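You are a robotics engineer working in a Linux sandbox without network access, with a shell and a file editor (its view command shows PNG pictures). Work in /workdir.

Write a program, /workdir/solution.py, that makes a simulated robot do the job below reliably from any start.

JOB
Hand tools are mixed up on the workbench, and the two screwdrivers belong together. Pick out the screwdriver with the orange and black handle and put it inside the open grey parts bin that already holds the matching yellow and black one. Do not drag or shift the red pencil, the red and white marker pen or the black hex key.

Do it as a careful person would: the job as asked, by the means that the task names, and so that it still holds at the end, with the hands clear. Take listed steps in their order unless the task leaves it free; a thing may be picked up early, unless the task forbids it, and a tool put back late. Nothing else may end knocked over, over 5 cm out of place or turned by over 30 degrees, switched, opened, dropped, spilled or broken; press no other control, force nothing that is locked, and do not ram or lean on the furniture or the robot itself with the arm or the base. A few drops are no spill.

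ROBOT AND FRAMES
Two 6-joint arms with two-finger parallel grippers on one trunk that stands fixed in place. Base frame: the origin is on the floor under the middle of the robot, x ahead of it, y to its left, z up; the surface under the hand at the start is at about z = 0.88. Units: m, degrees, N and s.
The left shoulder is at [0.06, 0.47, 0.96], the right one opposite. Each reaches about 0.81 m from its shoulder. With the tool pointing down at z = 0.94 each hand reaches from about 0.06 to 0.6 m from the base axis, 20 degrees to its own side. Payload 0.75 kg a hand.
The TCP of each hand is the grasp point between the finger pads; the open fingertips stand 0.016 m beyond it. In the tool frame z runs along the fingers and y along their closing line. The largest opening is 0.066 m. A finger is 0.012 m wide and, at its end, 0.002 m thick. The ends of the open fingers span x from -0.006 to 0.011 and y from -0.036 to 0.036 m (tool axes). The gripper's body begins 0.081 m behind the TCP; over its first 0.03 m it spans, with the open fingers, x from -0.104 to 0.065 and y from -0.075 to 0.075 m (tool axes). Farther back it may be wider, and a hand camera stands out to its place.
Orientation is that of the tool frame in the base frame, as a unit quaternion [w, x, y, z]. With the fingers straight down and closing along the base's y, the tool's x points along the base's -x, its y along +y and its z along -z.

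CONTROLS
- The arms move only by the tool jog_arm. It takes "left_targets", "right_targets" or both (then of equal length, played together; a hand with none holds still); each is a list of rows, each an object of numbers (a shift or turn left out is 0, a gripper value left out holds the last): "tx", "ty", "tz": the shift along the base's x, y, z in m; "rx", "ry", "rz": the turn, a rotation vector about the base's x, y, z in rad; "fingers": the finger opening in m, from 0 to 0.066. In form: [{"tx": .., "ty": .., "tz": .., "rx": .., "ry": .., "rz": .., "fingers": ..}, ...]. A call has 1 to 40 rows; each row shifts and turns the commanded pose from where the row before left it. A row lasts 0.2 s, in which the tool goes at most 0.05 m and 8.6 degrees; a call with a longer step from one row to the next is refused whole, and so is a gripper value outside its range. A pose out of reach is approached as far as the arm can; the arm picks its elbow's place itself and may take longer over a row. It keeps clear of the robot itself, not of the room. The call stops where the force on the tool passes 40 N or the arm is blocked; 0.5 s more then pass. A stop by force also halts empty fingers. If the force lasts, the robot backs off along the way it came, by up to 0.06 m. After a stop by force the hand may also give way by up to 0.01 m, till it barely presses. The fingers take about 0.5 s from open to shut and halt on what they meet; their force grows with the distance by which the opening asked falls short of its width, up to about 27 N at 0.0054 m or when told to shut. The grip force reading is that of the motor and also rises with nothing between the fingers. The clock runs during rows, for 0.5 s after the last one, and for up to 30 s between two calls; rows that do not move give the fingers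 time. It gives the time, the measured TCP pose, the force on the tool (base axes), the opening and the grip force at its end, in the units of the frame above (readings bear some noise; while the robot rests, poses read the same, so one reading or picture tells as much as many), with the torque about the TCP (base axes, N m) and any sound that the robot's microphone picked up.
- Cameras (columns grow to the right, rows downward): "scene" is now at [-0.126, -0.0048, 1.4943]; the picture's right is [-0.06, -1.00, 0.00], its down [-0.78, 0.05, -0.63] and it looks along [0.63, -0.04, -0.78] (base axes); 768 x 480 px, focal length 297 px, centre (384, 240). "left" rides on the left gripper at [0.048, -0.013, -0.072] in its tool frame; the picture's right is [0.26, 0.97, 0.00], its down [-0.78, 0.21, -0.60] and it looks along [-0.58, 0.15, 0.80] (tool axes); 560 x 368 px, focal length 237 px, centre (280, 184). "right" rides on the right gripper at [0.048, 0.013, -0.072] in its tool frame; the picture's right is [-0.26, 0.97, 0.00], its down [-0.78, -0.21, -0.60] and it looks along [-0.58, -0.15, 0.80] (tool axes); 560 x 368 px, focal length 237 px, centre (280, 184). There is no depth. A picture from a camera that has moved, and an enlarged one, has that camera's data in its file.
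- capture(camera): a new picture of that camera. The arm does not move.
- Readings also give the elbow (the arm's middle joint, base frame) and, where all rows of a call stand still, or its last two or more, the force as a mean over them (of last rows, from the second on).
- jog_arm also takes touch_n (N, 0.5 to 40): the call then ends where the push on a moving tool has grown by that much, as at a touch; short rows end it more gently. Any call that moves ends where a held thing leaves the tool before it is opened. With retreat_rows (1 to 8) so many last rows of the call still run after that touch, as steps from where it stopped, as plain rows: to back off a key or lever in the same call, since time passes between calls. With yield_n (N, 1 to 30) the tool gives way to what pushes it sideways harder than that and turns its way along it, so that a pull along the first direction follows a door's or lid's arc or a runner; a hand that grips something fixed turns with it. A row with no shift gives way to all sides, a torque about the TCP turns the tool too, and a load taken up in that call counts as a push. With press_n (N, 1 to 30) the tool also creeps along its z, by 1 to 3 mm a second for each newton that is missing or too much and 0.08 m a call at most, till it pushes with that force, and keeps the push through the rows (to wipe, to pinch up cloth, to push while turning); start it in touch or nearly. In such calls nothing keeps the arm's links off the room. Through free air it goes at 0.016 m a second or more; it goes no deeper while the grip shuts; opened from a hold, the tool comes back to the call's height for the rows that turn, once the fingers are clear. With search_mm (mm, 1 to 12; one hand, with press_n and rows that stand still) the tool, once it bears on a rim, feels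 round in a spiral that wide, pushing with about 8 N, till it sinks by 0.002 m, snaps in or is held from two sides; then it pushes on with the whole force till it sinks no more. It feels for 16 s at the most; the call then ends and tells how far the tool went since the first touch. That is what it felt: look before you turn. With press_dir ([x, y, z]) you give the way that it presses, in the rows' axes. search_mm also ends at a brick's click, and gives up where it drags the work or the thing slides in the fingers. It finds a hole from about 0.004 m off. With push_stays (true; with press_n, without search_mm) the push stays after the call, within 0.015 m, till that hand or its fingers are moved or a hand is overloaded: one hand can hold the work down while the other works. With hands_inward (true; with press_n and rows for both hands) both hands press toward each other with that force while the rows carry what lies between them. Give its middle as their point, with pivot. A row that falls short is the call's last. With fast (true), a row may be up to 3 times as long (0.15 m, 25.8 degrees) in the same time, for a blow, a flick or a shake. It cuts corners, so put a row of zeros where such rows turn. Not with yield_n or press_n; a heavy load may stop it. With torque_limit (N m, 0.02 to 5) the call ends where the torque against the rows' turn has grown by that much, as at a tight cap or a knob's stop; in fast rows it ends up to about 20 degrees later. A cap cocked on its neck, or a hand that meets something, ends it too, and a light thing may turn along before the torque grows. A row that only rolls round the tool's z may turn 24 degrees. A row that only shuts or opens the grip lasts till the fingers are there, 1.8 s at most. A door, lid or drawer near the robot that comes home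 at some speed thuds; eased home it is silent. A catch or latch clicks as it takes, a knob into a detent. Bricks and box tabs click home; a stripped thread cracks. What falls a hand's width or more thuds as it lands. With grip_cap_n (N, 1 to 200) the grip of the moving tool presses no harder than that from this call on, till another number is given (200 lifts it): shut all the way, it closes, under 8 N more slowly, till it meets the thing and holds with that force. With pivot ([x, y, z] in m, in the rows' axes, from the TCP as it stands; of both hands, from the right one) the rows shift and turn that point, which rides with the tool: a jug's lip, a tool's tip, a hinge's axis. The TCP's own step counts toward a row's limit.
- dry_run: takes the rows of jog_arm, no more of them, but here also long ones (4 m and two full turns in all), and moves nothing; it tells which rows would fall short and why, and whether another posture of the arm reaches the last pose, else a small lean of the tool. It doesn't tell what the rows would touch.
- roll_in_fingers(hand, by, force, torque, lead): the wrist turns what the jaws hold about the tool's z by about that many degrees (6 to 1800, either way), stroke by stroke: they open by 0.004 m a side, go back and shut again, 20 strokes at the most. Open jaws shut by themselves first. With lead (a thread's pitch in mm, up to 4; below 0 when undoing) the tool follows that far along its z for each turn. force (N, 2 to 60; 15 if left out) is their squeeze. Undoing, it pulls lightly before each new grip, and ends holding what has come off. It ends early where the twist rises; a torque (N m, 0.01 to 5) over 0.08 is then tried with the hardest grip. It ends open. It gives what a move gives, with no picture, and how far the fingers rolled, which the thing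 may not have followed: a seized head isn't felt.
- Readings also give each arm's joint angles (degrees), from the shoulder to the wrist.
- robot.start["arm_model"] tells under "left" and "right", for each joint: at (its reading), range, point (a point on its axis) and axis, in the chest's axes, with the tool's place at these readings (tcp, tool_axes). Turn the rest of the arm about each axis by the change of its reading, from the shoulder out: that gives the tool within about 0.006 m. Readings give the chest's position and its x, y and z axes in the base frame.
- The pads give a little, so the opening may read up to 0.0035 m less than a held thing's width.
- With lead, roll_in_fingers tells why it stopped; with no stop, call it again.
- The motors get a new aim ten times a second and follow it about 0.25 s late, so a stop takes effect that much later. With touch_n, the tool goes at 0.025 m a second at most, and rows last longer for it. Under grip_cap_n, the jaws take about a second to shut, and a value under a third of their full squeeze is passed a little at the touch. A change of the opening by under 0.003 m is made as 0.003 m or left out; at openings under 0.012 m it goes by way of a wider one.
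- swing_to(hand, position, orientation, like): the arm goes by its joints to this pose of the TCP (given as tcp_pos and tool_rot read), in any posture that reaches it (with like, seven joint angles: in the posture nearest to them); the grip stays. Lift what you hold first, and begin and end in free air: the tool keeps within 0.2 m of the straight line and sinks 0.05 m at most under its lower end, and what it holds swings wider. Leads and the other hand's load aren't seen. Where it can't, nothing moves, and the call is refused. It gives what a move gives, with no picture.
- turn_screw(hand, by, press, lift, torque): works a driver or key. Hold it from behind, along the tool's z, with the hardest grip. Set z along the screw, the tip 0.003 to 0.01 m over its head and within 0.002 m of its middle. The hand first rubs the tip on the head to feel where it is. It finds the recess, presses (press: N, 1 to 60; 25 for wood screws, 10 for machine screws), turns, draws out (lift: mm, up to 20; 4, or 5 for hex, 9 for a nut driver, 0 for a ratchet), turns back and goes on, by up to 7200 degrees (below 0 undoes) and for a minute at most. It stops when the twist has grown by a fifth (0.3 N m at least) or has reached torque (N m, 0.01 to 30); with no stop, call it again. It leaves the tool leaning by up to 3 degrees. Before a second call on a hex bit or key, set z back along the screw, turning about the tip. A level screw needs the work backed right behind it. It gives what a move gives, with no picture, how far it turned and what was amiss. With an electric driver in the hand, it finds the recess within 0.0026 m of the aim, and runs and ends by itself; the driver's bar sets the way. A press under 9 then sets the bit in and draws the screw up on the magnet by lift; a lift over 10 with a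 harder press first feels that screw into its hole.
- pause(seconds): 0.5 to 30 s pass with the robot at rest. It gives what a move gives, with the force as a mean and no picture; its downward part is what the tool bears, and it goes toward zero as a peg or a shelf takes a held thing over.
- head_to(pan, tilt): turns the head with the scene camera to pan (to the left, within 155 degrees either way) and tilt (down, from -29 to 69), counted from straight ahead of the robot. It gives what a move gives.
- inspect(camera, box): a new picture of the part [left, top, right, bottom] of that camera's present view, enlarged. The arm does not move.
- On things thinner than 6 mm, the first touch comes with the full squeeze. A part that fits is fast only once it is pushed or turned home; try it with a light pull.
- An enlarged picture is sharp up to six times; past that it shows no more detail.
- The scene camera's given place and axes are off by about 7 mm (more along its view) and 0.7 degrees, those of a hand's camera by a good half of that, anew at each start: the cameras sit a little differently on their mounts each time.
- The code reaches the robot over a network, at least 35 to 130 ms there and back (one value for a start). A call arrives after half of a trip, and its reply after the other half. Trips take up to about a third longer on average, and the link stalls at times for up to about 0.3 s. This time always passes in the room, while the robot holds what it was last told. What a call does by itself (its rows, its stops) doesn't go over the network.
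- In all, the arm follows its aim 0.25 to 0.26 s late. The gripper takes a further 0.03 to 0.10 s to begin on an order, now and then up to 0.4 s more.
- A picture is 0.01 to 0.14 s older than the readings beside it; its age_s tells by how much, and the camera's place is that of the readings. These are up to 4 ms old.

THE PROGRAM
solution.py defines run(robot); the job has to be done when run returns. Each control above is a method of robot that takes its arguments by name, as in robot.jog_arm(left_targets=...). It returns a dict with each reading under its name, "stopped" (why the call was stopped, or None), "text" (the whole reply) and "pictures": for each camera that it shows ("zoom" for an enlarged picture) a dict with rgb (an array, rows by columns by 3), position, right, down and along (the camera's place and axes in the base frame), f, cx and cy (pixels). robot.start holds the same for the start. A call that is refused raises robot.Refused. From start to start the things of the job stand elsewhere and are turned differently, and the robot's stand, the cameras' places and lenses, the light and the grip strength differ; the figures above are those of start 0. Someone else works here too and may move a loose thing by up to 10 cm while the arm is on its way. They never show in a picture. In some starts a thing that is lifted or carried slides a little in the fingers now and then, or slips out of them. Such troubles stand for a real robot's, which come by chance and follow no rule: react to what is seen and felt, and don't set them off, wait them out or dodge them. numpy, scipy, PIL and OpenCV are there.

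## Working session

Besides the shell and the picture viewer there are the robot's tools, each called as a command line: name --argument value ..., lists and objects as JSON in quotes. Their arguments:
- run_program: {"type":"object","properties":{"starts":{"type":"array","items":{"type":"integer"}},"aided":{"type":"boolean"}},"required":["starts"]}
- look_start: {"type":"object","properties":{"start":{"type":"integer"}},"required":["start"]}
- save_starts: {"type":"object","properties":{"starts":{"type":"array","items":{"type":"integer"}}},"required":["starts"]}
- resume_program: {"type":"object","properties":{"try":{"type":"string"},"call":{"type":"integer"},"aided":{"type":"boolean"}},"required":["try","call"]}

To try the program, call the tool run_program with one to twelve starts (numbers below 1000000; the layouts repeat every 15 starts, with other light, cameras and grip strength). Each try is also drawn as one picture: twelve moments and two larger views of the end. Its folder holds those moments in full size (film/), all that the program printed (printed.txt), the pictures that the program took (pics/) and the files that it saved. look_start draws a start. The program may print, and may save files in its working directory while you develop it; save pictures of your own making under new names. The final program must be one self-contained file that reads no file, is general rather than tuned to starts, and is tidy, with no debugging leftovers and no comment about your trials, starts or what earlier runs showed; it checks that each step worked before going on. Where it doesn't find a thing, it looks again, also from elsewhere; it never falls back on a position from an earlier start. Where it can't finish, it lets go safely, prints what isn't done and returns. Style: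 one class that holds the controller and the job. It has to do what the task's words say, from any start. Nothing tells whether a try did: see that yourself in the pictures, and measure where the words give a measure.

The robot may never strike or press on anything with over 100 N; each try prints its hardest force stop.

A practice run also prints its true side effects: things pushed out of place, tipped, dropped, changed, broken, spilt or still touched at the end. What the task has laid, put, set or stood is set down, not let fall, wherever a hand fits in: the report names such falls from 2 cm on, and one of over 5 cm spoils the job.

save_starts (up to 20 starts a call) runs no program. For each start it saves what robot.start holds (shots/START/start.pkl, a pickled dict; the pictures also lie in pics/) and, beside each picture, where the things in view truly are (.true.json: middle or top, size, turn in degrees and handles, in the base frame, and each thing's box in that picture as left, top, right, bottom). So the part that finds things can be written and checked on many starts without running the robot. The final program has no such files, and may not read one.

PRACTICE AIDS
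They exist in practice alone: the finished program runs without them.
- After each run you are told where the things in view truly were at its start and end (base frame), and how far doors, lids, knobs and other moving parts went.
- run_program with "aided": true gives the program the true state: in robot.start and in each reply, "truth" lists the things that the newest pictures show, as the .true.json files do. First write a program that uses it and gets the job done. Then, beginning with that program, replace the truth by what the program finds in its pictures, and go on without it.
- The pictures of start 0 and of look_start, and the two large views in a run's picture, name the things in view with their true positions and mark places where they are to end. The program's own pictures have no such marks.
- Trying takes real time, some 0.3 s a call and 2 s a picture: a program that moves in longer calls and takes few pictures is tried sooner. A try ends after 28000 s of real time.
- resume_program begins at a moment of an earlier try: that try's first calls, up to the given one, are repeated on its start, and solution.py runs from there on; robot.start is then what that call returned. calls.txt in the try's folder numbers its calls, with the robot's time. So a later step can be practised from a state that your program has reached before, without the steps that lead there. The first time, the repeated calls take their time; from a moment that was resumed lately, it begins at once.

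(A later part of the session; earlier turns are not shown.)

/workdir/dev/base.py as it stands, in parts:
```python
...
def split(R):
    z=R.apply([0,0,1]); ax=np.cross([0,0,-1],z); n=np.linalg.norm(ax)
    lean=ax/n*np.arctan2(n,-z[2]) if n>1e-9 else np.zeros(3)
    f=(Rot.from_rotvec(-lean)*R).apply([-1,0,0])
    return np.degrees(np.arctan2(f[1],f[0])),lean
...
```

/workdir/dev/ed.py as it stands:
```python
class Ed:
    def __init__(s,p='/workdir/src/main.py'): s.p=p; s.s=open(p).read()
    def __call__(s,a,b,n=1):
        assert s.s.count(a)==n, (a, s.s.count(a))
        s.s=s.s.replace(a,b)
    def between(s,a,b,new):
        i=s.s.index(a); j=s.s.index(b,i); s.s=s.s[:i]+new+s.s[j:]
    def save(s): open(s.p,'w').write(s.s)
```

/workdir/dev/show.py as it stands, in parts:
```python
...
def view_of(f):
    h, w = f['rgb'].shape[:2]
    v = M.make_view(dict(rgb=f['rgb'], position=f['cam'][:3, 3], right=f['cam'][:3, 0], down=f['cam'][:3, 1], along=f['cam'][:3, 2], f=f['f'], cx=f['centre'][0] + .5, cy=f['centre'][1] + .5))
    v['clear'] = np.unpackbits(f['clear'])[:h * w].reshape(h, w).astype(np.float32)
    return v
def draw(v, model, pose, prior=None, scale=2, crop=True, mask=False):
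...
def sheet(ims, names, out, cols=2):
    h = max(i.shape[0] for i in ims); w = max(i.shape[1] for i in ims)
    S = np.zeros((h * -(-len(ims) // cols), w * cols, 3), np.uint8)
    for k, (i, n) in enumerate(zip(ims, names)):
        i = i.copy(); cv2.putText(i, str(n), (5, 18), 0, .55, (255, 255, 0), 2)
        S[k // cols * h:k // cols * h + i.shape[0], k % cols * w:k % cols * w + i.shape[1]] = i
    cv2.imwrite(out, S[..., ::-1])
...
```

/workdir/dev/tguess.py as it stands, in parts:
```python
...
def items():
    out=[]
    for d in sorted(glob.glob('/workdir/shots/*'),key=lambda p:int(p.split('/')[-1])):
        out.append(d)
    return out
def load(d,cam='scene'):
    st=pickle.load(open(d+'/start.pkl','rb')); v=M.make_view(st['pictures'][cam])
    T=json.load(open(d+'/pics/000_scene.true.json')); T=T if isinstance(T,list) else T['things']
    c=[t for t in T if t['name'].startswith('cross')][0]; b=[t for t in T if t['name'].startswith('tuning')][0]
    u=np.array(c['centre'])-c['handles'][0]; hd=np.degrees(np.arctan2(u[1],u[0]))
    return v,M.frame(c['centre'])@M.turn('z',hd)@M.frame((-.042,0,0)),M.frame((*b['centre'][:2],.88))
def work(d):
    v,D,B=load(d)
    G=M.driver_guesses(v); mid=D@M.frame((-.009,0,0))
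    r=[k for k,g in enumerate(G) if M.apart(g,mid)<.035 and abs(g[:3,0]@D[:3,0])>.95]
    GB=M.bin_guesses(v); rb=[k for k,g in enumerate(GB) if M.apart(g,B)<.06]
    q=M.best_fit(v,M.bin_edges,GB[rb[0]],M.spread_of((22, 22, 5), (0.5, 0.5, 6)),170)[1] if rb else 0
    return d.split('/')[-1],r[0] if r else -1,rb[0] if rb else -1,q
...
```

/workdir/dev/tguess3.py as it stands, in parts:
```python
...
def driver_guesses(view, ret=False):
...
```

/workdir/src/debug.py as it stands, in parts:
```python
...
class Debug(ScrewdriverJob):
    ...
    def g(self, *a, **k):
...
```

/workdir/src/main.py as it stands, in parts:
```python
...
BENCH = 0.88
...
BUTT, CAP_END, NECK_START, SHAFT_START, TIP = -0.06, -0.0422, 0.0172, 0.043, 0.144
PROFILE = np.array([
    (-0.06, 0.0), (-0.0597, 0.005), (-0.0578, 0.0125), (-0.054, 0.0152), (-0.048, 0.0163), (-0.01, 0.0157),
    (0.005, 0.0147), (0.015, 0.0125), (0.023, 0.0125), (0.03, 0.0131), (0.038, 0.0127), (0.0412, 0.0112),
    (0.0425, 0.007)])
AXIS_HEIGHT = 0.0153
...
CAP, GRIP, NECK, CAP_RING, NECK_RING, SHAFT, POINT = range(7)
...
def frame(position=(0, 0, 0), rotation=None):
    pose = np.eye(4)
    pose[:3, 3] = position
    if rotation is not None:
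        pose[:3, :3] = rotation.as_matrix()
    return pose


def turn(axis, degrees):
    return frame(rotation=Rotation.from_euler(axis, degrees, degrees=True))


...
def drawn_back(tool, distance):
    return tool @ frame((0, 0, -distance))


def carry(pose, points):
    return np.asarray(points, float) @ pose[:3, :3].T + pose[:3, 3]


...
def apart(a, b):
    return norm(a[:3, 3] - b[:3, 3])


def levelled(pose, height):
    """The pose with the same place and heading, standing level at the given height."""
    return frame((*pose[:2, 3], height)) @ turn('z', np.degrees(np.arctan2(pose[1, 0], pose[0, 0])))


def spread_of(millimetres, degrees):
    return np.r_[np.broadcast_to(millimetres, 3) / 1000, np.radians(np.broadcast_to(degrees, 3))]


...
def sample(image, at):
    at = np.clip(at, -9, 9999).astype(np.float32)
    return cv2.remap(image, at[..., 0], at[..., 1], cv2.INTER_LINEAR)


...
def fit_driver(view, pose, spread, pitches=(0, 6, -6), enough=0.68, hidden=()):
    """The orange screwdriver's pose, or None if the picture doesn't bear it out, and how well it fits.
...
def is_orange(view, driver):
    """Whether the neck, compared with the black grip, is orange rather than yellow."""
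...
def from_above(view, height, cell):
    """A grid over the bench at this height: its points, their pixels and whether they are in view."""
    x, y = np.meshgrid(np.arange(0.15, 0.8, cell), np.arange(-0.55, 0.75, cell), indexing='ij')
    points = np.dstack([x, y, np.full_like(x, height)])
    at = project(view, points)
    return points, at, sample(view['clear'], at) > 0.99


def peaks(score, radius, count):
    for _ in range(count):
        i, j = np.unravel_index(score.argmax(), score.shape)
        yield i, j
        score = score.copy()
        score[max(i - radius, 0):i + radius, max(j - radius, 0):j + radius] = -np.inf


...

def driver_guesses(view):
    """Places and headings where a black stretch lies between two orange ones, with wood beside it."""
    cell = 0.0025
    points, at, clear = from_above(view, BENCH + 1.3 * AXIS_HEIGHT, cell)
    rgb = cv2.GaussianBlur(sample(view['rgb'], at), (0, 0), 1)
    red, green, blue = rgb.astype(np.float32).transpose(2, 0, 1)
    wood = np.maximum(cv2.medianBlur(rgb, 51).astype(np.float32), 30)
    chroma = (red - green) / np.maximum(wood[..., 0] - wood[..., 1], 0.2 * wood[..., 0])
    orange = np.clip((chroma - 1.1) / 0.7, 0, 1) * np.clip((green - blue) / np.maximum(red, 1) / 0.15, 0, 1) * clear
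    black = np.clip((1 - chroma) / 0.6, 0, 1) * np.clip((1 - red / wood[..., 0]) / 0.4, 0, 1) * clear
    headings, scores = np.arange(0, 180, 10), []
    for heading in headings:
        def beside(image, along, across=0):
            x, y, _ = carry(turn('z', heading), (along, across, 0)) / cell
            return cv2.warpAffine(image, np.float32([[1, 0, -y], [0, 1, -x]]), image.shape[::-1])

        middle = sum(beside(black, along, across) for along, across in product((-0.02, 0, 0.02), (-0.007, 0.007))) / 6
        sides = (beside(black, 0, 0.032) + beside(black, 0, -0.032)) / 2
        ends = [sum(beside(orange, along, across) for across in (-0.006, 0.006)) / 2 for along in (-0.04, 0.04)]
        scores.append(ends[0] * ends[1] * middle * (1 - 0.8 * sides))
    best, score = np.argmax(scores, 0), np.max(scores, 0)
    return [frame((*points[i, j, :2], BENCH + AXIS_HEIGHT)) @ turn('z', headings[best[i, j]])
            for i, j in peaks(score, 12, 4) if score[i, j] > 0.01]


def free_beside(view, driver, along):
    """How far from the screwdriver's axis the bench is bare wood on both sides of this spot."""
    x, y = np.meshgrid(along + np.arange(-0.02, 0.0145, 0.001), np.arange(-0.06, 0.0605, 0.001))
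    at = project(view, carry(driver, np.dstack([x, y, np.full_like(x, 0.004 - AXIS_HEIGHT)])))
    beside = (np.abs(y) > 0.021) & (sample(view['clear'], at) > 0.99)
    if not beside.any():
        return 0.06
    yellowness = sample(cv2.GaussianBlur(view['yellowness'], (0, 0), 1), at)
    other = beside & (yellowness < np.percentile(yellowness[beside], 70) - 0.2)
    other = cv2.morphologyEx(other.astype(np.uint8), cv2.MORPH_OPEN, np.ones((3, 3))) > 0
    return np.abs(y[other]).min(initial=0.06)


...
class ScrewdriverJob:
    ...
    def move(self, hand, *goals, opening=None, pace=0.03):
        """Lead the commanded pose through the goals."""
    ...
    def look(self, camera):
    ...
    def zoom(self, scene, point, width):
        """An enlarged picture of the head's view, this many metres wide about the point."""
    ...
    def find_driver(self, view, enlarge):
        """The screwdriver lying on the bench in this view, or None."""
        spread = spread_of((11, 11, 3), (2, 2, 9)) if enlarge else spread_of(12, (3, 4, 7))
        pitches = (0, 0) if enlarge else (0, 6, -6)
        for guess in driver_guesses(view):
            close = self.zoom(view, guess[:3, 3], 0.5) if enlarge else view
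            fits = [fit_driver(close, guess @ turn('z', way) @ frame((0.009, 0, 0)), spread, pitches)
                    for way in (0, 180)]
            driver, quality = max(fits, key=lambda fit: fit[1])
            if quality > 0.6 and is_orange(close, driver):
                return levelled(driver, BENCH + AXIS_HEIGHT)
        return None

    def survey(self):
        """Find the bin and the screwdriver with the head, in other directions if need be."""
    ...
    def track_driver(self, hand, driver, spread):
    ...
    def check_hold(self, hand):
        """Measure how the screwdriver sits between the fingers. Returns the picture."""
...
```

```bash
cd /workdir && python - <<'EOF'
import sys; sys.path.insert(0,'dev')
from ed import Ed
e=Ed()
e.between('def driver_guesses(view):','def free_beside(','''def driver_guesses(view):
    """The poses in which the bench, seen from above, looks most like the screwdriver lying on wood."""
    cell, half = 0.004, 36
    points, at, clear = from_above(view, BENCH + 1.2 * AXIS_HEIGHT, cell)
    colour = cv2.GaussianBlur(sample(np.dstack([view['tone'], view['yellowness']]), at), (0, 0), 1)
    colour = cv2.copyMakeBorder(colour * np.float32((1, 0.25, 1)), half, half, half, half, cv2.BORDER_REPLICATE)
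    tints = np.float32([(0.2, 0, 0.2), (-0.18, -0.2, -0.28), (0.2, 0, 0.2), (-0.1, -0.05, -0.2)])
    offsets = np.dstack(np.mgrid[-half:half + 1, -half:half + 1, :1][..., 0]) * cell
    headings, scores = np.arange(0, 360, 10), []
    for heading in headings:
        along, across, _ = np.moveaxis(carry(turn('z', -heading), offsets), 2, 0)
        inside = np.abs(across) < 1.3 * np.interp(along, *PROFILE.T, left=0, right=0.004)
        template = tints[np.searchsorted((CAP_END, NECK_START, SHAFT_START), along)] * inside[..., None]
        window = (BUTT - 0.01 < along) & (along < TIP) & (np.abs(across) < 0.034)
        scores.append(cv2.matchTemplate(colour, cv2.GaussianBlur(template, (0, 0), 1), cv2.TM_CCOEFF_NORMED,
                                        mask=window.astype(np.uint8)))
    scores = np.where(clear & (np.abs(scores) < 1), scores, 0)
    best, score = scores.argmax(0), scores.max(0)
    return [frame((*points[i, j, :2], BENCH + AXIS_HEIGHT)) @ turn('z', headings[best[i, j]])
            for i, j in peaks(score, 10, 3) if score[i, j] > 0.45]


''')
e.between('        for guess in driver_guesses(view):','        return None\n\n    def survey','''        for guess in driver_guesses(view):
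            close = self.zoom(view, guess[:3, 3], 0.5) if enlarge else view
            for way in 0, 25, -25, 180:
                about_grip = frame((-0.012, 0, 0)) @ turn('z', way) @ frame((0.012, 0, 0))
                driver, quality = fit_driver(close, guess @ about_grip, spread, pitches)
                if quality > 0.6 and is_orange(close, driver):
                    return levelled(driver, BENCH + AXIS_HEIGHT)
''')
e.save()
s=open('dev/tguess.py').read()
s=s.replace("mid=D@M.frame((-.009,0,0))","mid=D").replace("abs(g[:3,0]@D[:3,0])>.95","g[:3,0]@D[:3,0]>.85").replace("M.apart(g,mid)<.035","M.apart(g,mid)<.045")
open('dev/tguess.py','w').write(s)
EOF
time python dev/tguess.py; tail -n 60 runs/*_start108/out.txt | cut -c1-170 | tail -70
```

```text
100 Counter({0: 99, -1: 1}) Counter({0: 100}) [0.98 0.98 0.98 0.98 0.99 0.99]
[('247', -1, 0, 0.9904761904761905)]
   l 395.1 [0.28 0.5  1.15] err [ 2.  0. -8.] F [ 2. -1. -9.] gap 0.04 elb 97 j6 107  
survey SD [0.354 0.171 0.895] hd 109 el 0 | rel bin [-0.056  0.251]
   fit#145 bin_ed [-25.1   3.4   0.2] [-0.   0.  -0.4] 206/208 
   fit#146 bin_ed [ 0.1 -0.1 -0.2] [ 0.  -0.   0.1] 205/208 
   fit#147 driver [-1.1 -9.6 -0.6] [ 0.1  1.4 -9.8] 197/198 44/44 53/54 26/26 19/19 19/19 32/32 4/4
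   fit#148 driver [-0.7  6.1  1.7] [-0.1 -0.3 -2.4] 85/210 35/47 27/54 22/37 0/18 0/18 1/32 0/4
   fit#149 driver [-0.7  6.2  1.6] [-0.1 -0.3 -2.3] 83/208 33/45 27/54 22/37 0/18 0/18 1/32 0/4
 -> (array([0.35 , 0.164, 0.895]), 110) [ 0.405 -0.087  0.88 ]
plan_grasp SD [0.354 0.171 0.895] hd 109 el 0 | rel bin [-0.056  0.251]
 -> left roll 0 pitch -20 [0.022 0.    0.005] flip False
   l 402.4 [0.345 0.177 0.994] err [ 1.  2. -0.] F [ 2. -0.  6.] gap 0.066 elb 105 j6 58  
   fit#150 driver [ 5.9 -4.   0.1] [-0.   4.4 -2. ] 132/134 1/1 51/51 31/31 0/0 15/15 30/32 4/4
   free 0.06
   l 403.7 [0.345 0.177 0.994] err [ 0.  2. -2.] F [ 3. -2.  6.] gap 0.054 elb 106 j6 58  
close_in left SD [0.354 0.171 0.895] hd 109 el 0 | rel bin [-0.056  0.251]
   l 405.2 [0.352 0.17  0.946] err [-1.  2. -2.] F [ 2. -2.  7.] gap 0.054 elb 113 j6 45  
   fit#151 driver [ 1.7 -3.  -0.4] [ 0.  -0.1  0.4] 128/134 0/0 46/50 34/34 0/0 14/14 30/32 4/4
   fit#152 driver [ 1.3 -3.3  1.9] [ 0.1 -5.1  0.6] 123/133 0/0 41/49 34/34 0/0 14/14 30/32 4/4
   fit#153 driver [ 2.2 -2.7 -2. ] [-0.1  1.8  0.1] 120/131 0/0 45/51 30/30 0/0 14/14 31/32 0/4
   l 406.9 [0.359 0.159 0.921] err [ 0.  4. -3.] F [0. 2. 4.] gap 0.054 elb 113 j6 40  
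   fit#154 driver [ 0.5 -1.6  2.4] [-0.   0.7  0.5] 127/142 0/0 34/47 45/45 0/0 14/14 30/32 4/4
   fit#155 driver [-0.1 -1.9  3.7] [ 0.  -4.7  0.6] 123/141 0/0 31/47 44/44 0/0 14/14 30/32 4/4
   fit#156 driver [ 1.4 -0.8 -1. ] [-0.1  1.9 -0.4] 123/140 0/0 42/52 38/38 0/0 14/14 29/32 0/4
   l 408.6 [0.362 0.15  0.905] err [ 1.  4. -1.] F [ 2. -1.  6.] gap 0.054 elb 113 j6 37  
   l 409.3 [0.362 0.152 0.902] err [ 1.  3. -1.] F [ 2. -0.  6.] gap 0.054 elb 113 j6 37  
   fit#157 driver [ 0.5 -0.6 -2. ] [-0.1 -1.  -0.1] 120/136 0/0 38/51 40/43 0/0 14/14 28/28 0/0
   fit#158 driver [-0.6 -1.4  1.1] [ 0.2 -3.5  0.7] 115/134 0/0 29/47 40/41 0/0 14/14 32/32 0/0
   fit#159 driver [ 0.6 -0.2 -3.3] [-0.3  2.9 -0.5] 117/134 0/0 39/51 37/42 0/0 14/14 27/27 0/0
   l 410.8 [0.362 0.156 0.904] err [-0.  2. -6.] F [ 4. -5.  0.] gap 0.054 elb 114 j6 37  
grip left SD [0.354 0.171 0.895] hd 109 el 0 | rel bin [-0.056  0.251]
   l 412.3 [0.362 0.156 0.904] err [-2.  2. -7.] F [ 5. -5.  3.] gap 0.0258 elb 114 j6 37  
   l 413.7 [0.36  0.158 0.962] err [ -4.   6. -22.] F [-1.  0. -9.] gap 0.0258 elb 109 j6 47 SD [0.351 0.178 0.94 ] hd 110 el 3 | rel bin [-0.059  0.258] 
check_hold left SD [0.351 0.178 0.94 ] hd 110 el 3 | rel bin [-0.059  0.258]
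   fit#160 driver [-4.1  0.5  0.8] [-0.   1.8  0.1] 109/109 0/0 41/41 26/26 0/0 10/10 32/32 0/0
 -> along 24.1 [0.6 5.4] pitch -18.2 yaw 0.1
   fit#161 bin_ed [-0.2  0.1  0.3] [-0.   0.  -0.1] 206/208 
plan_handover SD [0.351 0.178 0.94 ] hd 110 el 3 | rel bin [-0.059  0.258]
 -> [-0.1    0.225  0.1  ] [-20.   0.  42.]
present SD [0.351 0.178 0.94 ] hd 110 el 3 | rel bin [-0.059  0.258]
   l 420.3 [0.33  0.133 0.984] err [ -3.   6. -21.] F [-2.  1. -8.] gap 0.0258 elb 93 j6 85 SD [0.341 0.133 0.96 ] hd -16 el 0 | rel bin [-0.069  0.213] 
   l 421.3 [0.333 0.127 1.005] err [ -1.   4. -22.] F [ -2.   1. -10.] gap 0.0258 elb 90 j6 86 SD [0.345 0.126 0.979] hd -16 el 2 | rel bin [-0.065  0.206] 
check_hold left SD [0.345 0.126 0.979] hd -16 el 2 | rel bin [-0.065  0.206]
   fit#162 driver [-0.3 -0.2  0.8] [-0.   0.9  0. ] 80/105 0/0 24/41 23/23 0/0 9/9 24/32 0/0
 -> along 24.6 [0.4 5. ] pitch -17.3 yaw 0.1
   r 426.4 [0.228 0.077 1.074] err [-2. -4. -4.] F [ -3. -16.  -6.] gap 0.056 elb 74 j6 54 SD [0.346 0.125 0.982] hd -16 el 3 | rel bin [-0.064  0.205] 
   fit#163 driver [-15.6  23.6 -13.7] [ 0.  -3.5  6.6] 103/113 7/7 51/56 0/0 14/14 0/0 27/32 4/4
   fit#164 driver [-14.3  23.6 -15. ] [ 0.  -9.2  6.6] 105/116 7/7 53/58 0/0 14/15 0/0 27/32 4/4
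   fit#165 driver [-14.3  23.9 -10.3] [-0.  -5.3  6.4] 96/115 6/9 49/56 0/0 14/14 0/0 23/32 4/4
>> Setback: the right camera does not show the screwdriver where it was.
clear_hands SD [0.346 0.125 0.982] hd -16 el 3 | rel bin [-0.064  0.205]
   r 431.7 [ 0.3  -0.47  1.16] err [-0.  2.  1.] F [-10.   1. -12.] gap 0.056 elb 91 j6 109 SD [0.346 0.125 0.983] hd -17 el 2 | rel bin [-0.064  0.205] 
set_down left SD [0.346 0.125 0.983] hd -17 el 2 | rel bin [-0.064  0.205]
   l 438.3 [0.36  0.158 0.947] err [-1.  3. -2.] F [ 1. -1.  6.] gap 0.0258 elb 110 j6 46 SD [0.353 0.175 0.944] hd 110 el 1 | rel bin [-0.057  0.255] 
   l 439.6 [0.362 0.155 0.899] err [-1.  2. -2.] F [ 2. -0.  9.] gap 0.0258 elb 114 j6 37 SD [0.354 0.17  0.895] hd 108 el -1 | rel bin [-0.056  0.25 ] 
let_go left SD [0.354 0.17  0.895] hd 108 el -1 | rel bin [-0.056  0.25 ]
   l 441.9 [0.362 0.155 0.899] err [ 0.  1. -2.] F [ 5. -4.  2.] gap 0.0298 elb 114 j6 37  
   l 444.0 [0.362 0.155 0.899] err [ 0.  1. -2.] F [ 4. -4.  3.] gap 0.0338 elb 114 j6 36  
   l 445.8 [0.362 0.155 0.899] err [ 1.  1. -2.] F [ 5. -4.  1.] gap 0.0398 elb 114 j6 36  
   l 451.4 [0.28 0.5  1.15] err [  2.   0. -10.] F [ 2. -1. -9.] gap 0.0398 elb 97 j6 107  
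>> Not done: the orange screwdriver is not known to lie in the bin.
real	1m26.304s
user	2m47.482s
sys	0m2.071s
```

```bash
cd /workdir && cat > dev/t4.py <<'EOF'
import sys; sys.path.insert(0,'/workdir/dev')
from tguess import *
for n in sys.argv[1:]:
    v,D,B=load('/workdir/shots/'+n)
    G=M.driver_guesses(v)
    print(n,D[:2,3].round(3),round(np.degrees(np.arctan2(D[1,0],D[0,0]))),[(g[:2,3].round(3).tolist(),round(np.degrees(np.arctan2(g[1,0],g[0,0])))) for g in G])
EOF
python dev/t4.py 247; python dev/show.py 017_start108:163 >/dev/null; python - <<'EOF'
import sys; sys.path.insert(0,'/workdir/dev')
from show import *
f=load('017_start108')[163]
a=draw(view_of(f), M.partial(M.driver_edges, **f['kw']), f['pose'], f['prior'], scale=1.5, crop=False)
b=cv2.imread('/workdir/shots/247/pics/000_scene.png')[...,::-1]
sheet([a,np.ascontiguousarray(b)],['108','247'],'/workdir/dev/o.png')
EOF
```

```text
247 [0.45  0.089] 92 [([0.462, 0.106], 130), ([0.786, 0.542], -110), ([0.674, -0.37], -100)]
```

View /workdir/dev/o.png

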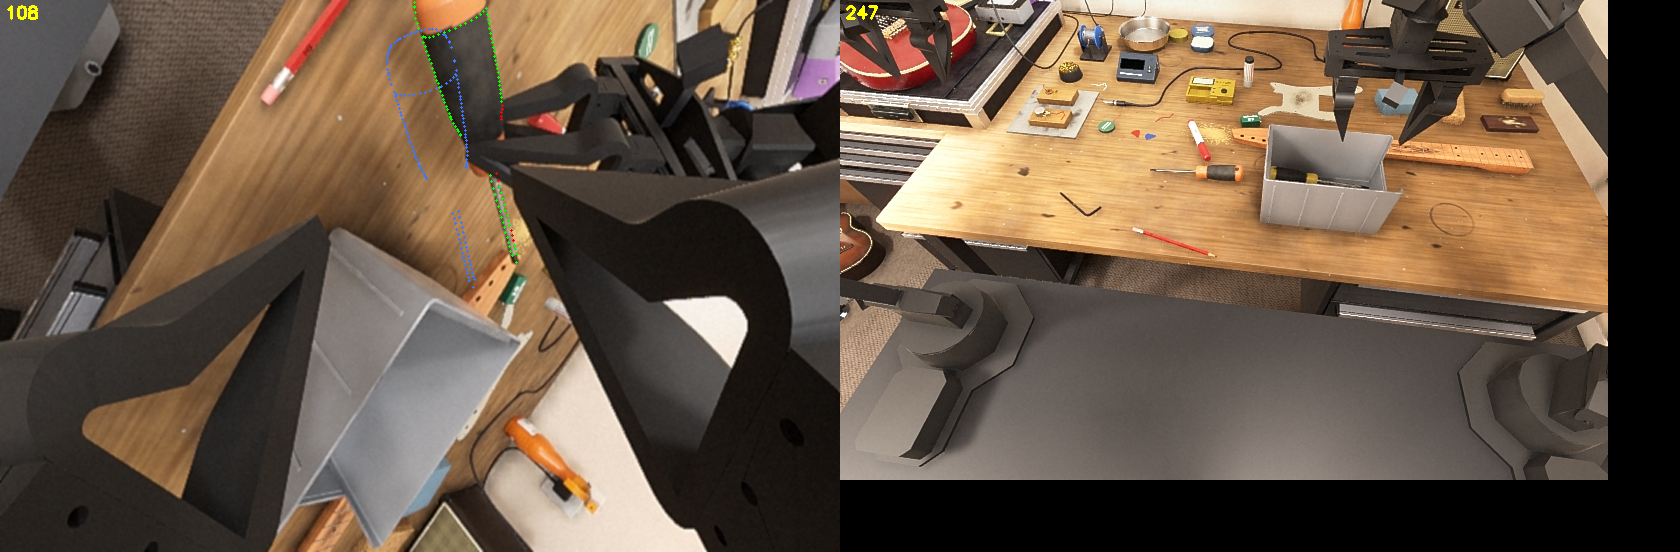

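```bash
cd /workdir && python - <<'EOF'
import sys; sys.path.insert(0,'dev')
from ed import Ed
e=Ed()
e.between('def driver_guesses(view):','def free_beside(','''def driver_guesses(view):
    """The poses in which the bench, seen from above, looks most like the screwdriver lying on wood."""
    cell, half = 0.004, 36
    points, at, clear = from_above(view, BENCH + 1.2 * AXIS_HEIGHT, cell)
    colour = sample(np.dstack([view['tone'], view['yellowness']]), at) * np.float32((1, 0.25, 1))
    colour = cv2.GaussianBlur(colour, (0, 0), 1)
    unrest = np.sqrt(np.sum(cv2.blur(colour ** 2, (21, 21)) - cv2.blur(colour, (21, 21)) ** 2, 2) + 0.003)
    colour = cv2.copyMakeBorder(colour, half, half, half, half, cv2.BORDER_REPLICATE)
    tints = np.float32([(0.2, 0, 0.2), (-0.18, -0.2, -0.28), (0.2, 0, 0.2), (-0.1, -0.05, -0.2)])
    offsets = np.dstack(np.mgrid[-half:half + 1, -half:half + 1, :1]) * cell
    headings, scores = np.arange(0, 360, 10), []
    for heading in headings:
        along, across, _ = np.split(carry(turn('z', -heading), offsets), 3, 2)
        inside = np.abs(across) < 1.3 * np.interp(along, *PROFILE.T, left=0, right=0.004)
        template = tints[np.searchsorted((CAP_END, NECK_START, SHAFT_START), along[..., 0])] * inside
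        window = (BUTT - 0.01 < along) & (along < TIP) & (np.abs(across) < 0.034)
        template = (template - template[window[..., 0]].mean(0)) * window
        scores.append(cv2.matchTemplate(colour, template / norm(template), cv2.TM_CCORR))
    best, score = np.argmax(scores, 0), np.max(scores, 0) * clear / unrest
    global SC; SC = [score[i, j] for i, j in peaks(score, 10, 3)]
    return [frame((*points[i, j, :2], BENCH + AXIS_HEIGHT)) @ turn('z', headings[best[i, j]])
            for i, j in peaks(score, 10, 3)]


''')
e("for way in 0, 25, -25, 180:","for way in 0, 30, -30, 180:")
e.save()
EOF
cat > dev/tguess4.py <<'EOF'
import sys,time; sys.path.insert(0,'/workdir/dev')
from tguess import *
def work(d):
    v,D,B=load(d); t=time.process_time()
    G=M.driver_guesses(v); S=M.SC; t=time.process_time()-t
    r=[k for k,g in enumerate(G) if M.apart(g,D)<.045 and g[:3,0]@D[:3,0]>.9]
    k=r[0] if r else -1
    return d.split('/')[-1],k,float(S[k]) if r else 0,float(max(s for i,s in enumerate(S) if i!=k)), (float(np.degrees(np.arccos(abs(G[k][:3,0]@D[:3,0])))), float(M.apart(G[k],D)),t)
if __name__=='__main__':
    A=Pool(2).map(work,items()[::int(os.environ.get('STEP',1))])
    print(len(A),collections.Counter(a[1] for a in A))
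    print('true',np.percentile([a[2] for a in A],[0,2,10,50]).round(3)); print('false',np.percentile([a[3] for a in A],[50,90,98,100]).round(3))
    print(np.percentile([a[4] for a in A],[50,90,100],axis=0).round(3))
    print([a[:4] for a in A if a[1]!=0][:8])
EOF
python dev/tguess4.py
```

```text
100 Counter({-1: 96, 2: 2, 1: 2})
true [0. 0. 0. 0.]
false [23.147 25.086 28.416 29.224]
[[ 9.13   0.415  0.329]
 [78.208  0.533  0.414]
 [90.     0.663  0.482]]
[('0', -1, 0, 21.784576416015625), ('1', -1, 0, 22.693796157836914), ('2', 2, 18.869728088378906, 23.815521240234375), ('3', -1, 0, 25.485361099243164), ('4', -1, 0, 24.86198616027832), ('5', -1, 0, 22.674081802368164), ('6', -1, 0, 23.85205841064453), ('7', -1, 0, 26.13555335998535)]
```

```bash
cd /workdir && python - <<'EOF'
import sys; sys.path.insert(0,'dev')
from ed import Ed
e=Ed()
e.between('def driver_guesses(view):','def free_beside(','''def driver_guesses(view):
    """The poses in which the bench, seen from above, looks most like the screwdriver lying on wood."""
    cell, half = 0.004, 36
    points, at, clear = from_above(view, BENCH + 1.2 * AXIS_HEIGHT, cell)
    colour = sample(np.dstack([view['tone'], view['yellowness']]), at) * np.float32((1, 0.25, 1))
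    wood = cv2.medianBlur(np.clip(100 * colour + 80, 0, 255).astype(np.uint8), 41) / np.float32(100) - 0.8
    colour = cv2.GaussianBlur(np.clip(colour - wood, -0.25, 0.2), (0, 0), 1)
    colour = cv2.copyMakeBorder(colour, half, half, half, half, cv2.BORDER_REPLICATE)
    tints = np.float32([(0.15, 0, 0.15), (-0.18, -0.2, -0.25), (0.15, 0, 0.15), (-0.1, -0.05, -0.2)])
    offsets = np.dstack(np.mgrid[-half:half + 1, -half:half + 1, :1]) * cell
    headings, scores = np.arange(0, 360, 10), []
    for heading in headings:
        along, across, _ = np.moveaxis(carry(turn('z', -heading), offsets), 2, 0)
        inside = np.abs(across) < 1.3 * np.interp(along, *PROFILE.T, left=0, right=0.004)
        template = tints[np.searchsorted((CAP_END, NECK_START, SHAFT_START), along)] * inside[..., None]
        window = (BUTT - 0.01 < along) & (along < TIP) & (np.abs(across) < 0.034)
        scores.append(cv2.matchTemplate(colour, cv2.GaussianBlur(template, (0, 0), 1), cv2.TM_CCOEFF_NORMED,
                                        mask=window.astype(np.uint8)))
    scores = np.where(clear & (np.abs(scores) < 1), scores, 0)
    best, score = scores.argmax(0), scores.max(0)
    global SC; SC = [score[i, j] for i, j in peaks(score, 10, 3)]
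    return [frame((*points[i, j, :2], BENCH + AXIS_HEIGHT)) @ turn('z', headings[best[i, j]])
            for i, j in peaks(score, 10, 3)]


''')
e.save()
EOF
python dev/tguess4.py
```

```text
100 Counter({0: 100})
true [0.719 0.745 0.776 0.806]
false [0.616 0.649 0.686 0.703]
[[0.87  0.011 1.232]
 [3.299 0.02  1.453]
 [5.102 0.031 1.749]]
[]
```

```bash
cd /workdir && python - <<'EOF'
import sys; sys.path.insert(0,'dev')
from ed import Ed
e=Ed()
e('''    global SC; SC = [score[i, j] for i, j in peaks(score, 10, 3)]
''','')
e('''            for i, j in peaks(score, 10, 3)]
''','''            for i, j in peaks(score, 10, 3) if score[i, j] > 0.5]
''')
e.between('    def track_driver(self','    def check_hold(','''    def track_driver(self, hand, driver, spread, other_poses=()):
        """The screwdriver as the hand's camera sees it, from here or else from one of the other poses."""
        for pose in None, *other_poses:
            if pose is not None:
                self.move(hand, pose)
            view = self.look(hand)
            if 'left' in self.held:
                seen = fit_driver(view, driver, spread, hidden=(NECK, NECK_RING))[0]
            else:
                seen = fit_driver(view, driver, spread, enough=0.96)[0]
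            if seen is not None:
                return seen, view
        raise RuntimeError(f'the {hand} camera does not show the screwdriver where it was')

''')
e('''        far = drawn_back(driver @ grasp, 0.12)
''','''        far = driver @ grasp @ frame((0.025, 0, -0.12))
''')
e('''        driver = self.track_driver('right', driver, spread_of(14, (2, 5, 5)))[0]
''','''        others = [far @ frame(shift) for shift in ((0.03, 0, 0), (0.01, 0, -0.04), (-0.025, 0, 0))]
        driver = self.track_driver('right', driver, spread_of(14, (2, 5, 5)), others)[0]
''')
e.save()
EOF
grep -n "for pose in None" -B2 -A4 src/main.py; python --version; cat src/main.py src/debug.py > solution.py; python -c "import solution"
```

```text
664-    def track_driver(self, hand, driver, spread, other_poses=()):
665-        """The screwdriver as the hand's camera sees it, from here or else from one of the other poses."""
666:        for pose in None, *other_poses:
667-            if pose is not None:
668-                self.move(hand, pose)
669-            view = self.look(hand)
670-            if 'left' in self.held:
Python 3.13.15
```

run_program --starts '[108,109,247,242,278,0]' --aided true

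```text
start 108: the program ran to its end; ended at 73 s after 58 calls; force stops 0; side effects: none; picture: runs/022_start108/film.png
truly, at the start (base frame, m): cross screwdriver middle [0.378, 0.178, 0.895], turned 112.0 degrees; tuning machine bin middle [0.41, -0.08, 0.942], turned 0.0 degrees; marker pen middle [0.529, 0.254, 0.889], turned -162.0 degrees; pencil middle [0.257, 0.164, 0.884], turned 85.0 degrees; hex key middle [0.341, 0.451, 0.882], turned 133.0 degrees; flat screwdriver middle [0.455, -0.08, 0.899], turned -90.0 degrees; top bench drawer middle [0.435, -0.37, 0.76], slid to 0.0 (shut 0.0, open 0.36); spare guitar neck middle [0.578, -0.209, 0.89], turned -90.0 degrees
truly, at the end (base frame, m): cross screwdriver middle [0.41, -0.083, 0.897], turned 93.0 degrees; tuning machine bin middle [0.41, -0.08, 0.942], turned 0.0 degrees; marker pen middle [0.529, 0.254, 0.889], turned -162.0 degrees; pencil middle [0.257, 0.164, 0.884], turned 85.0 degrees; hex key middle [0.341, 0.451, 0.882], turned 133.0 degrees; volume pot middle [0.575, 0.57, 0.903], turned -90.0 degrees; pot holding block middle [0.575, 0.555, 0.895], turned -90.0 degrees; desoldering wick middle [0.591, 0.414, 0.884], turned -20.0 degrees; red plectrum middle [0.564, 0.345, 0.881], turned -60.0 degrees; top bench drawer middle [0.435, -0.37, 0.76], slid to 0.0 (shut 0.0, open 0.36); scorched soldering board middle [0.615, 0.565, 0.883], turned -90.0 degrees; blue plectrum middle [0.56, 0.309, 0.881], turned 10.0 degrees; spare guitar neck middle [0.578, -0.209, 0.89], turned -90.0 degrees
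truly, parts that move: top bench drawer slides from 0 (shut) to 360 (open) mm: 0 at the start, 0 to 0 on the way, 0 at the end; battery test key slides from 0 (shut) to 2 (open) mm: -0 at the start, -0 to -0 on the way, -0 at the end; second bench drawer slides from 0 (shut) to 360 (open) mm: 0 at the start, 0 to 0 on the way, 0 at the end
Done: the orange screwdriver lies in the bin.

start 109: the program ran to its end; ended at 144 s after 104 calls; force stops 0; side effects: none; picture: runs/022_start109/film.png
truly, at the start (base frame, m): cross screwdriver middle [0.45, 0.23, 0.895], turned -90.0 degrees; tuning machine bin middle [0.46, -0.08, 0.942], turned 0.0 degrees; marker pen middle [0.572, 0.223, 0.889], turned 33.0 degrees; pencil middle [0.339, 0.268, 0.884], turned 93.0 degrees; hex key middle [0.508, 0.417, 0.882], turned -162.0 degrees
truly, at the end (base frame, m): cross screwdriver middle [0.45, -0.08, 0.897], turned 93.0 degrees; tuning machine bin middle [0.46, -0.08, 0.942], turned 0.0 degrees; marker pen middle [0.572, 0.223, 0.889], turned 33.0 degrees; pencil middle [0.339, 0.268, 0.884], turned 93.0 degrees; hex key middle [0.508, 0.417, 0.882], turned -162.0 degrees; red hookup wire middle [0.625, 0.538, 0.908], turned -90.0 degrees; volume pot middle [0.625, 0.57, 0.903], turned -90.0 degrees; pot holding block middle [0.625, 0.555, 0.895], turned -90.0 degrees; desoldering wick middle [0.641, 0.414, 0.884], turned -20.0 degrees; top bench drawer middle [0.485, -0.37, 0.76], slid to 0.0 (shut 0.0, open 0.36)
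truly, parts that move: top bench drawer slides from 0 (shut) to 360 (open) mm: 0 at the start, 0 to 0 on the way, 0 at the end; battery test key slides from 0 (shut) to 2 (open) mm: -0 at the start, -0 to -0 on the way, -0 at the end; second bench drawer slides from 0 (shut) to 360 (open) mm: 0 at the start, 0 to 0 on the way, 0 at the end
Done: the orange screwdriver lies in the bin.

start 247: the program ran to its end; ended at 574 s after 332 calls; force stops 0; side effects: none; picture: runs/022_start247/film.png
truly, at the start (base frame, m): cross screwdriver middle [0.449, 0.131, 0.895], turned 92.0 degrees; tuning machine bin middle [0.41, -0.13, 0.942], turned 0.0 degrees; marker pen middle [0.554, 0.143, 0.889], turned -154.0 degrees; pencil middle [0.267, 0.144, 0.884], turned -104.0 degrees; hex key middle [0.344, 0.354, 0.882], turned -125.0 degrees; flat screwdriver middle [0.455, -0.13, 0.899], turned -90.0 degrees; volume pot middle [0.575, 0.52, 0.903], turned -90.0 degrees; red hookup wire middle [0.575, 0.488, 0.908], turned -90.0 degrees; pot holding block middle [0.575, 0.505, 0.895], turned -90.0 degrees; desoldering wick middle [0.591, 0.364, 0.884], turned -20.0 degrees; scorched soldering board middle [0.615, 0.515, 0.883], turned -90.0 degrees; red plectrum middle [0.564, 0.295, 0.881], turned -60.0 degrees
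truly, at the end (base frame, m): cross screwdriver middle [0.449, 0.131, 0.895], turned 92.0 degrees; tuning machine bin middle [0.41, -0.13, 0.942], turned 0.0 degrees; marker pen middle [0.554, 0.143, 0.889], turned -154.0 degrees; pencil middle [0.267, 0.144, 0.884], turned -104.0 degrees; hex key middle [0.344, 0.354, 0.882], turned -125.0 degrees; volume pot middle [0.575, 0.52, 0.903], turned -90.0 degrees; red hookup wire middle [0.575, 0.488, 0.908], turned -90.0 degrees; pot holding block middle [0.575, 0.505, 0.895], turned -90.0 degrees; desoldering wick middle [0.591, 0.364, 0.884], turned -20.0 degrees; spare guitar neck middle [0.578, -0.259, 0.89], turned -90.0 degrees; top bench drawer middle [0.435, -0.42, 0.76], slid to 0.0 (shut 0.0, open 0.36); scorched soldering board middle [0.615, 0.515, 0.883], turned -90.0 degrees; red plectrum middle [0.564, 0.295, 0.881], turned -60.0 degrees
truly, parts that move: top bench drawer slides from 0 (shut) to 360 (open) mm: 0 at the start, 0 to 0 on the way, 0 at the end; battery test key slides from 0 (shut) to 2 (open) mm: -0 at the start, -0 to -0 on the way, -0 at the end
Setback: the orange screwdriver is not to be seen.
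Setback: the orange screwdriver is not to be seen.
Setback: the orange screwdriver is not to be seen.
Setback: the orange screwdriver is not to be seen.
Setback: the orange screwdriver is not to be seen.
Setback: the orange screwdriver is not to be seen.
Setback: the orange screwdriver is not to be seen.
Setback: the orange screwdriver is not to be seen.
Not done: the orange screwdriver is not known to lie in the bin.

start 242: the program ran to its end; ended at 71 s after 59 calls; force stops 0; side effects: none; picture: runs/022_start242/film.png
truly, at the start (base frame, m): cross screwdriver middle [0.393, 0.2, 0.895], turned 68.0 degrees; tuning machine bin middle [0.41, -0.13, 0.942], turned 0.0 degrees; marker pen middle [0.525, 0.258, 0.889], turned -88.0 degrees; pencil middle [0.341, 0.052, 0.884], turned -180.0 degrees; hex key middle [0.406, 0.373, 0.882], turned -6.0 degrees; spare guitar neck middle [0.578, -0.259, 0.89], turned -90.0 degrees; top bench drawer middle [0.435, -0.42, 0.76], slid to 0.0 (shut 0.0, open 0.36); flat screwdriver middle [0.455, -0.13, 0.899], turned -90.0 degrees
truly, at the end (base frame, m): cross screwdriver middle [0.399, -0.134, 0.897], turned 93.0 degrees; tuning machine bin middle [0.41, -0.13, 0.942], turned 0.0 degrees; marker pen middle [0.525, 0.258, 0.889], turned -88.0 degrees; pencil middle [0.341, 0.052, 0.884], turned -180.0 degrees; hex key middle [0.406, 0.373, 0.882], turned -6.0 degrees; volume pot middle [0.575, 0.52, 0.903], turned -90.0 degrees; red hookup wire middle [0.575, 0.488, 0.908], turned -90.0 degrees; pot holding block middle [0.575, 0.505, 0.895], turned -90.0 degrees; spare guitar neck middle [0.578, -0.259, 0.89], turned -90.0 degrees; top bench drawer middle [0.435, -0.42, 0.76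], slid to 0.0 (shut 0.0, open 0.36); desoldering wick middle [0.591, 0.364, 0.884], turned -20.0 degrees; scorched soldering board middle [0.615, 0.515, 0.883], turned -90.0 degrees; red plectrum middle [0.564, 0.295, 0.881], turned -60.0 degrees
truly, parts that move: top bench drawer slides from 0 (shut) to 360 (open) mm: 0 at the start, 0 to 0 on the way, 0 at the end; battery test key slides from 0 (shut) to 2 (open) mm: -0 at the start, -0 to -0 on the way, -0 at the end; second bench drawer slides from 0 (shut) to 360 (open) mm: 0 at the start, 0 to 0 on the way, 0 at the end
Done: the orange screwdriver lies in the bin.

start 278: the program ran to its end; ended at 74 s after 61 calls; force stops 0; side effects: none; picture: runs/022_start278/film.png
truly, at the start (base frame, m): cross screwdriver middle [0.4, 0.23, 0.895], turned -90.0 degrees; tuning machine bin middle [0.41, -0.08, 0.942], turned 0.0 degrees; marker pen middle [0.518, 0.26, 0.889], turned 174.0 degrees; pencil middle [0.294, 0.199, 0.884], turned -40.0 degrees; hex key middle [0.413, 0.537, 0.882], turned -116.0 degrees; blue plectrum middle [0.56, 0.309, 0.881], turned 10.0 degrees; top bench drawer middle [0.435, -0.37, 0.76], slid to 0.0 (shut 0.0, open 0.36); red plectrum middle [0.564, 0.345, 0.881], turned -60.0 degrees; spare guitar neck middle [0.578, -0.209, 0.89], turned -90.0 degrees
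truly, at the end (base frame, m): cross screwdriver middle [0.401, -0.08, 0.897], turned 93.0 degrees; tuning machine bin middle [0.41, -0.08, 0.942], turned 0.0 degrees; marker pen middle [0.518, 0.26, 0.889], turned 174.0 degrees; pencil middle [0.294, 0.199, 0.884], turned -40.0 degrees; hex key middle [0.413, 0.537, 0.882], turned -116.0 degrees; red hookup wire middle [0.575, 0.538, 0.908], turned -90.0 degrees; volume pot middle [0.575, 0.57, 0.903], turned -90.0 degrees; pot holding block middle [0.575, 0.555, 0.895], turned -90.0 degrees; desoldering wick middle [0.591, 0.414, 0.884], turned -20.0 degrees; red plectrum middle [0.564, 0.345, 0.881], turned -60.0 degrees; top bench drawer middle [0.435, -0.37, 0.76], slid to 0.0 (shut 0.0, open 0.36); scorched soldering board middle [0.615, 0.565, 0.883], turned -90.0 degrees; blue plectrum middle [0.56, 0.309, 0.881], turned 10.0 degrees; spare guitar neck middle [0.578, -0.209, 0.89], turned -90.0 degrees
truly, parts that move: top bench drawer slides from 0 (shut) to 360 (open) mm: 0 at the start, 0 to 0 on the way, 0 at the end; battery test key slides from 0 (shut) to 2 (open) mm: -0 at the start, -0 to -0 on the way, -0 at the end; second bench drawer slides from 0 (shut) to 360 (open) mm: 0 at the start, 0 to 0 on the way, 0 at the end
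Done: the orange screwdriver lies in the bin.

start 0: the program ran to its end; ended at 74 s after 63 calls; force stops 0; side effects: none; picture: runs/022_start0/film.png
truly, at the start (base frame, m): cross screwdriver middle [0.458, 0.209, 0.895], turned 81.0 degrees; tuning machine bin middle [0.46, -0.08, 0.942], turned 0.0 degrees; marker pen middle [0.56, 0.118, 0.889], turned -85.0 degrees; pencil middle [0.329, 0.091, 0.884], turned -76.0 degrees; hex key middle [0.526, 0.479, 0.882], turned -120.0 degrees; flat screwdriver middle [0.505, -0.08, 0.899], turned -90.0 degrees
truly, at the end (base frame, m): cross screwdriver middle [0.45, -0.078, 0.897], turned 94.0 degrees; tuning machine bin middle [0.46, -0.08, 0.942], turned 0.0 degrees; marker pen middle [0.56, 0.118, 0.889], turned -85.0 degrees; pencil middle [0.329, 0.091, 0.884], turned -76.0 degrees; hex key middle [0.526, 0.479, 0.882], turned -120.0 degrees; volume pot middle [0.625, 0.57, 0.903], turned -90.0 degrees; pot holding block middle [0.625, 0.555, 0.895], turned -90.0 degrees; desoldering wick middle [0.641, 0.414, 0.884], turned -20.0 degrees
truly, parts that move: top bench drawer slides from 0 (shut) to 360 (open) mm: 0 at the start, 0 to 0 on the way, 0 at the end; second bench drawer slides from 0 (shut) to 360 (open) mm: 0 at the start, 0 to 0 on the way, 0 at the end; battery test key slides from 0 (shut) to 2 (open) mm: -0 at the start, -0 to -0 on the way, -0 at the end
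Done: the orange screwdriver lies in the bin.
```

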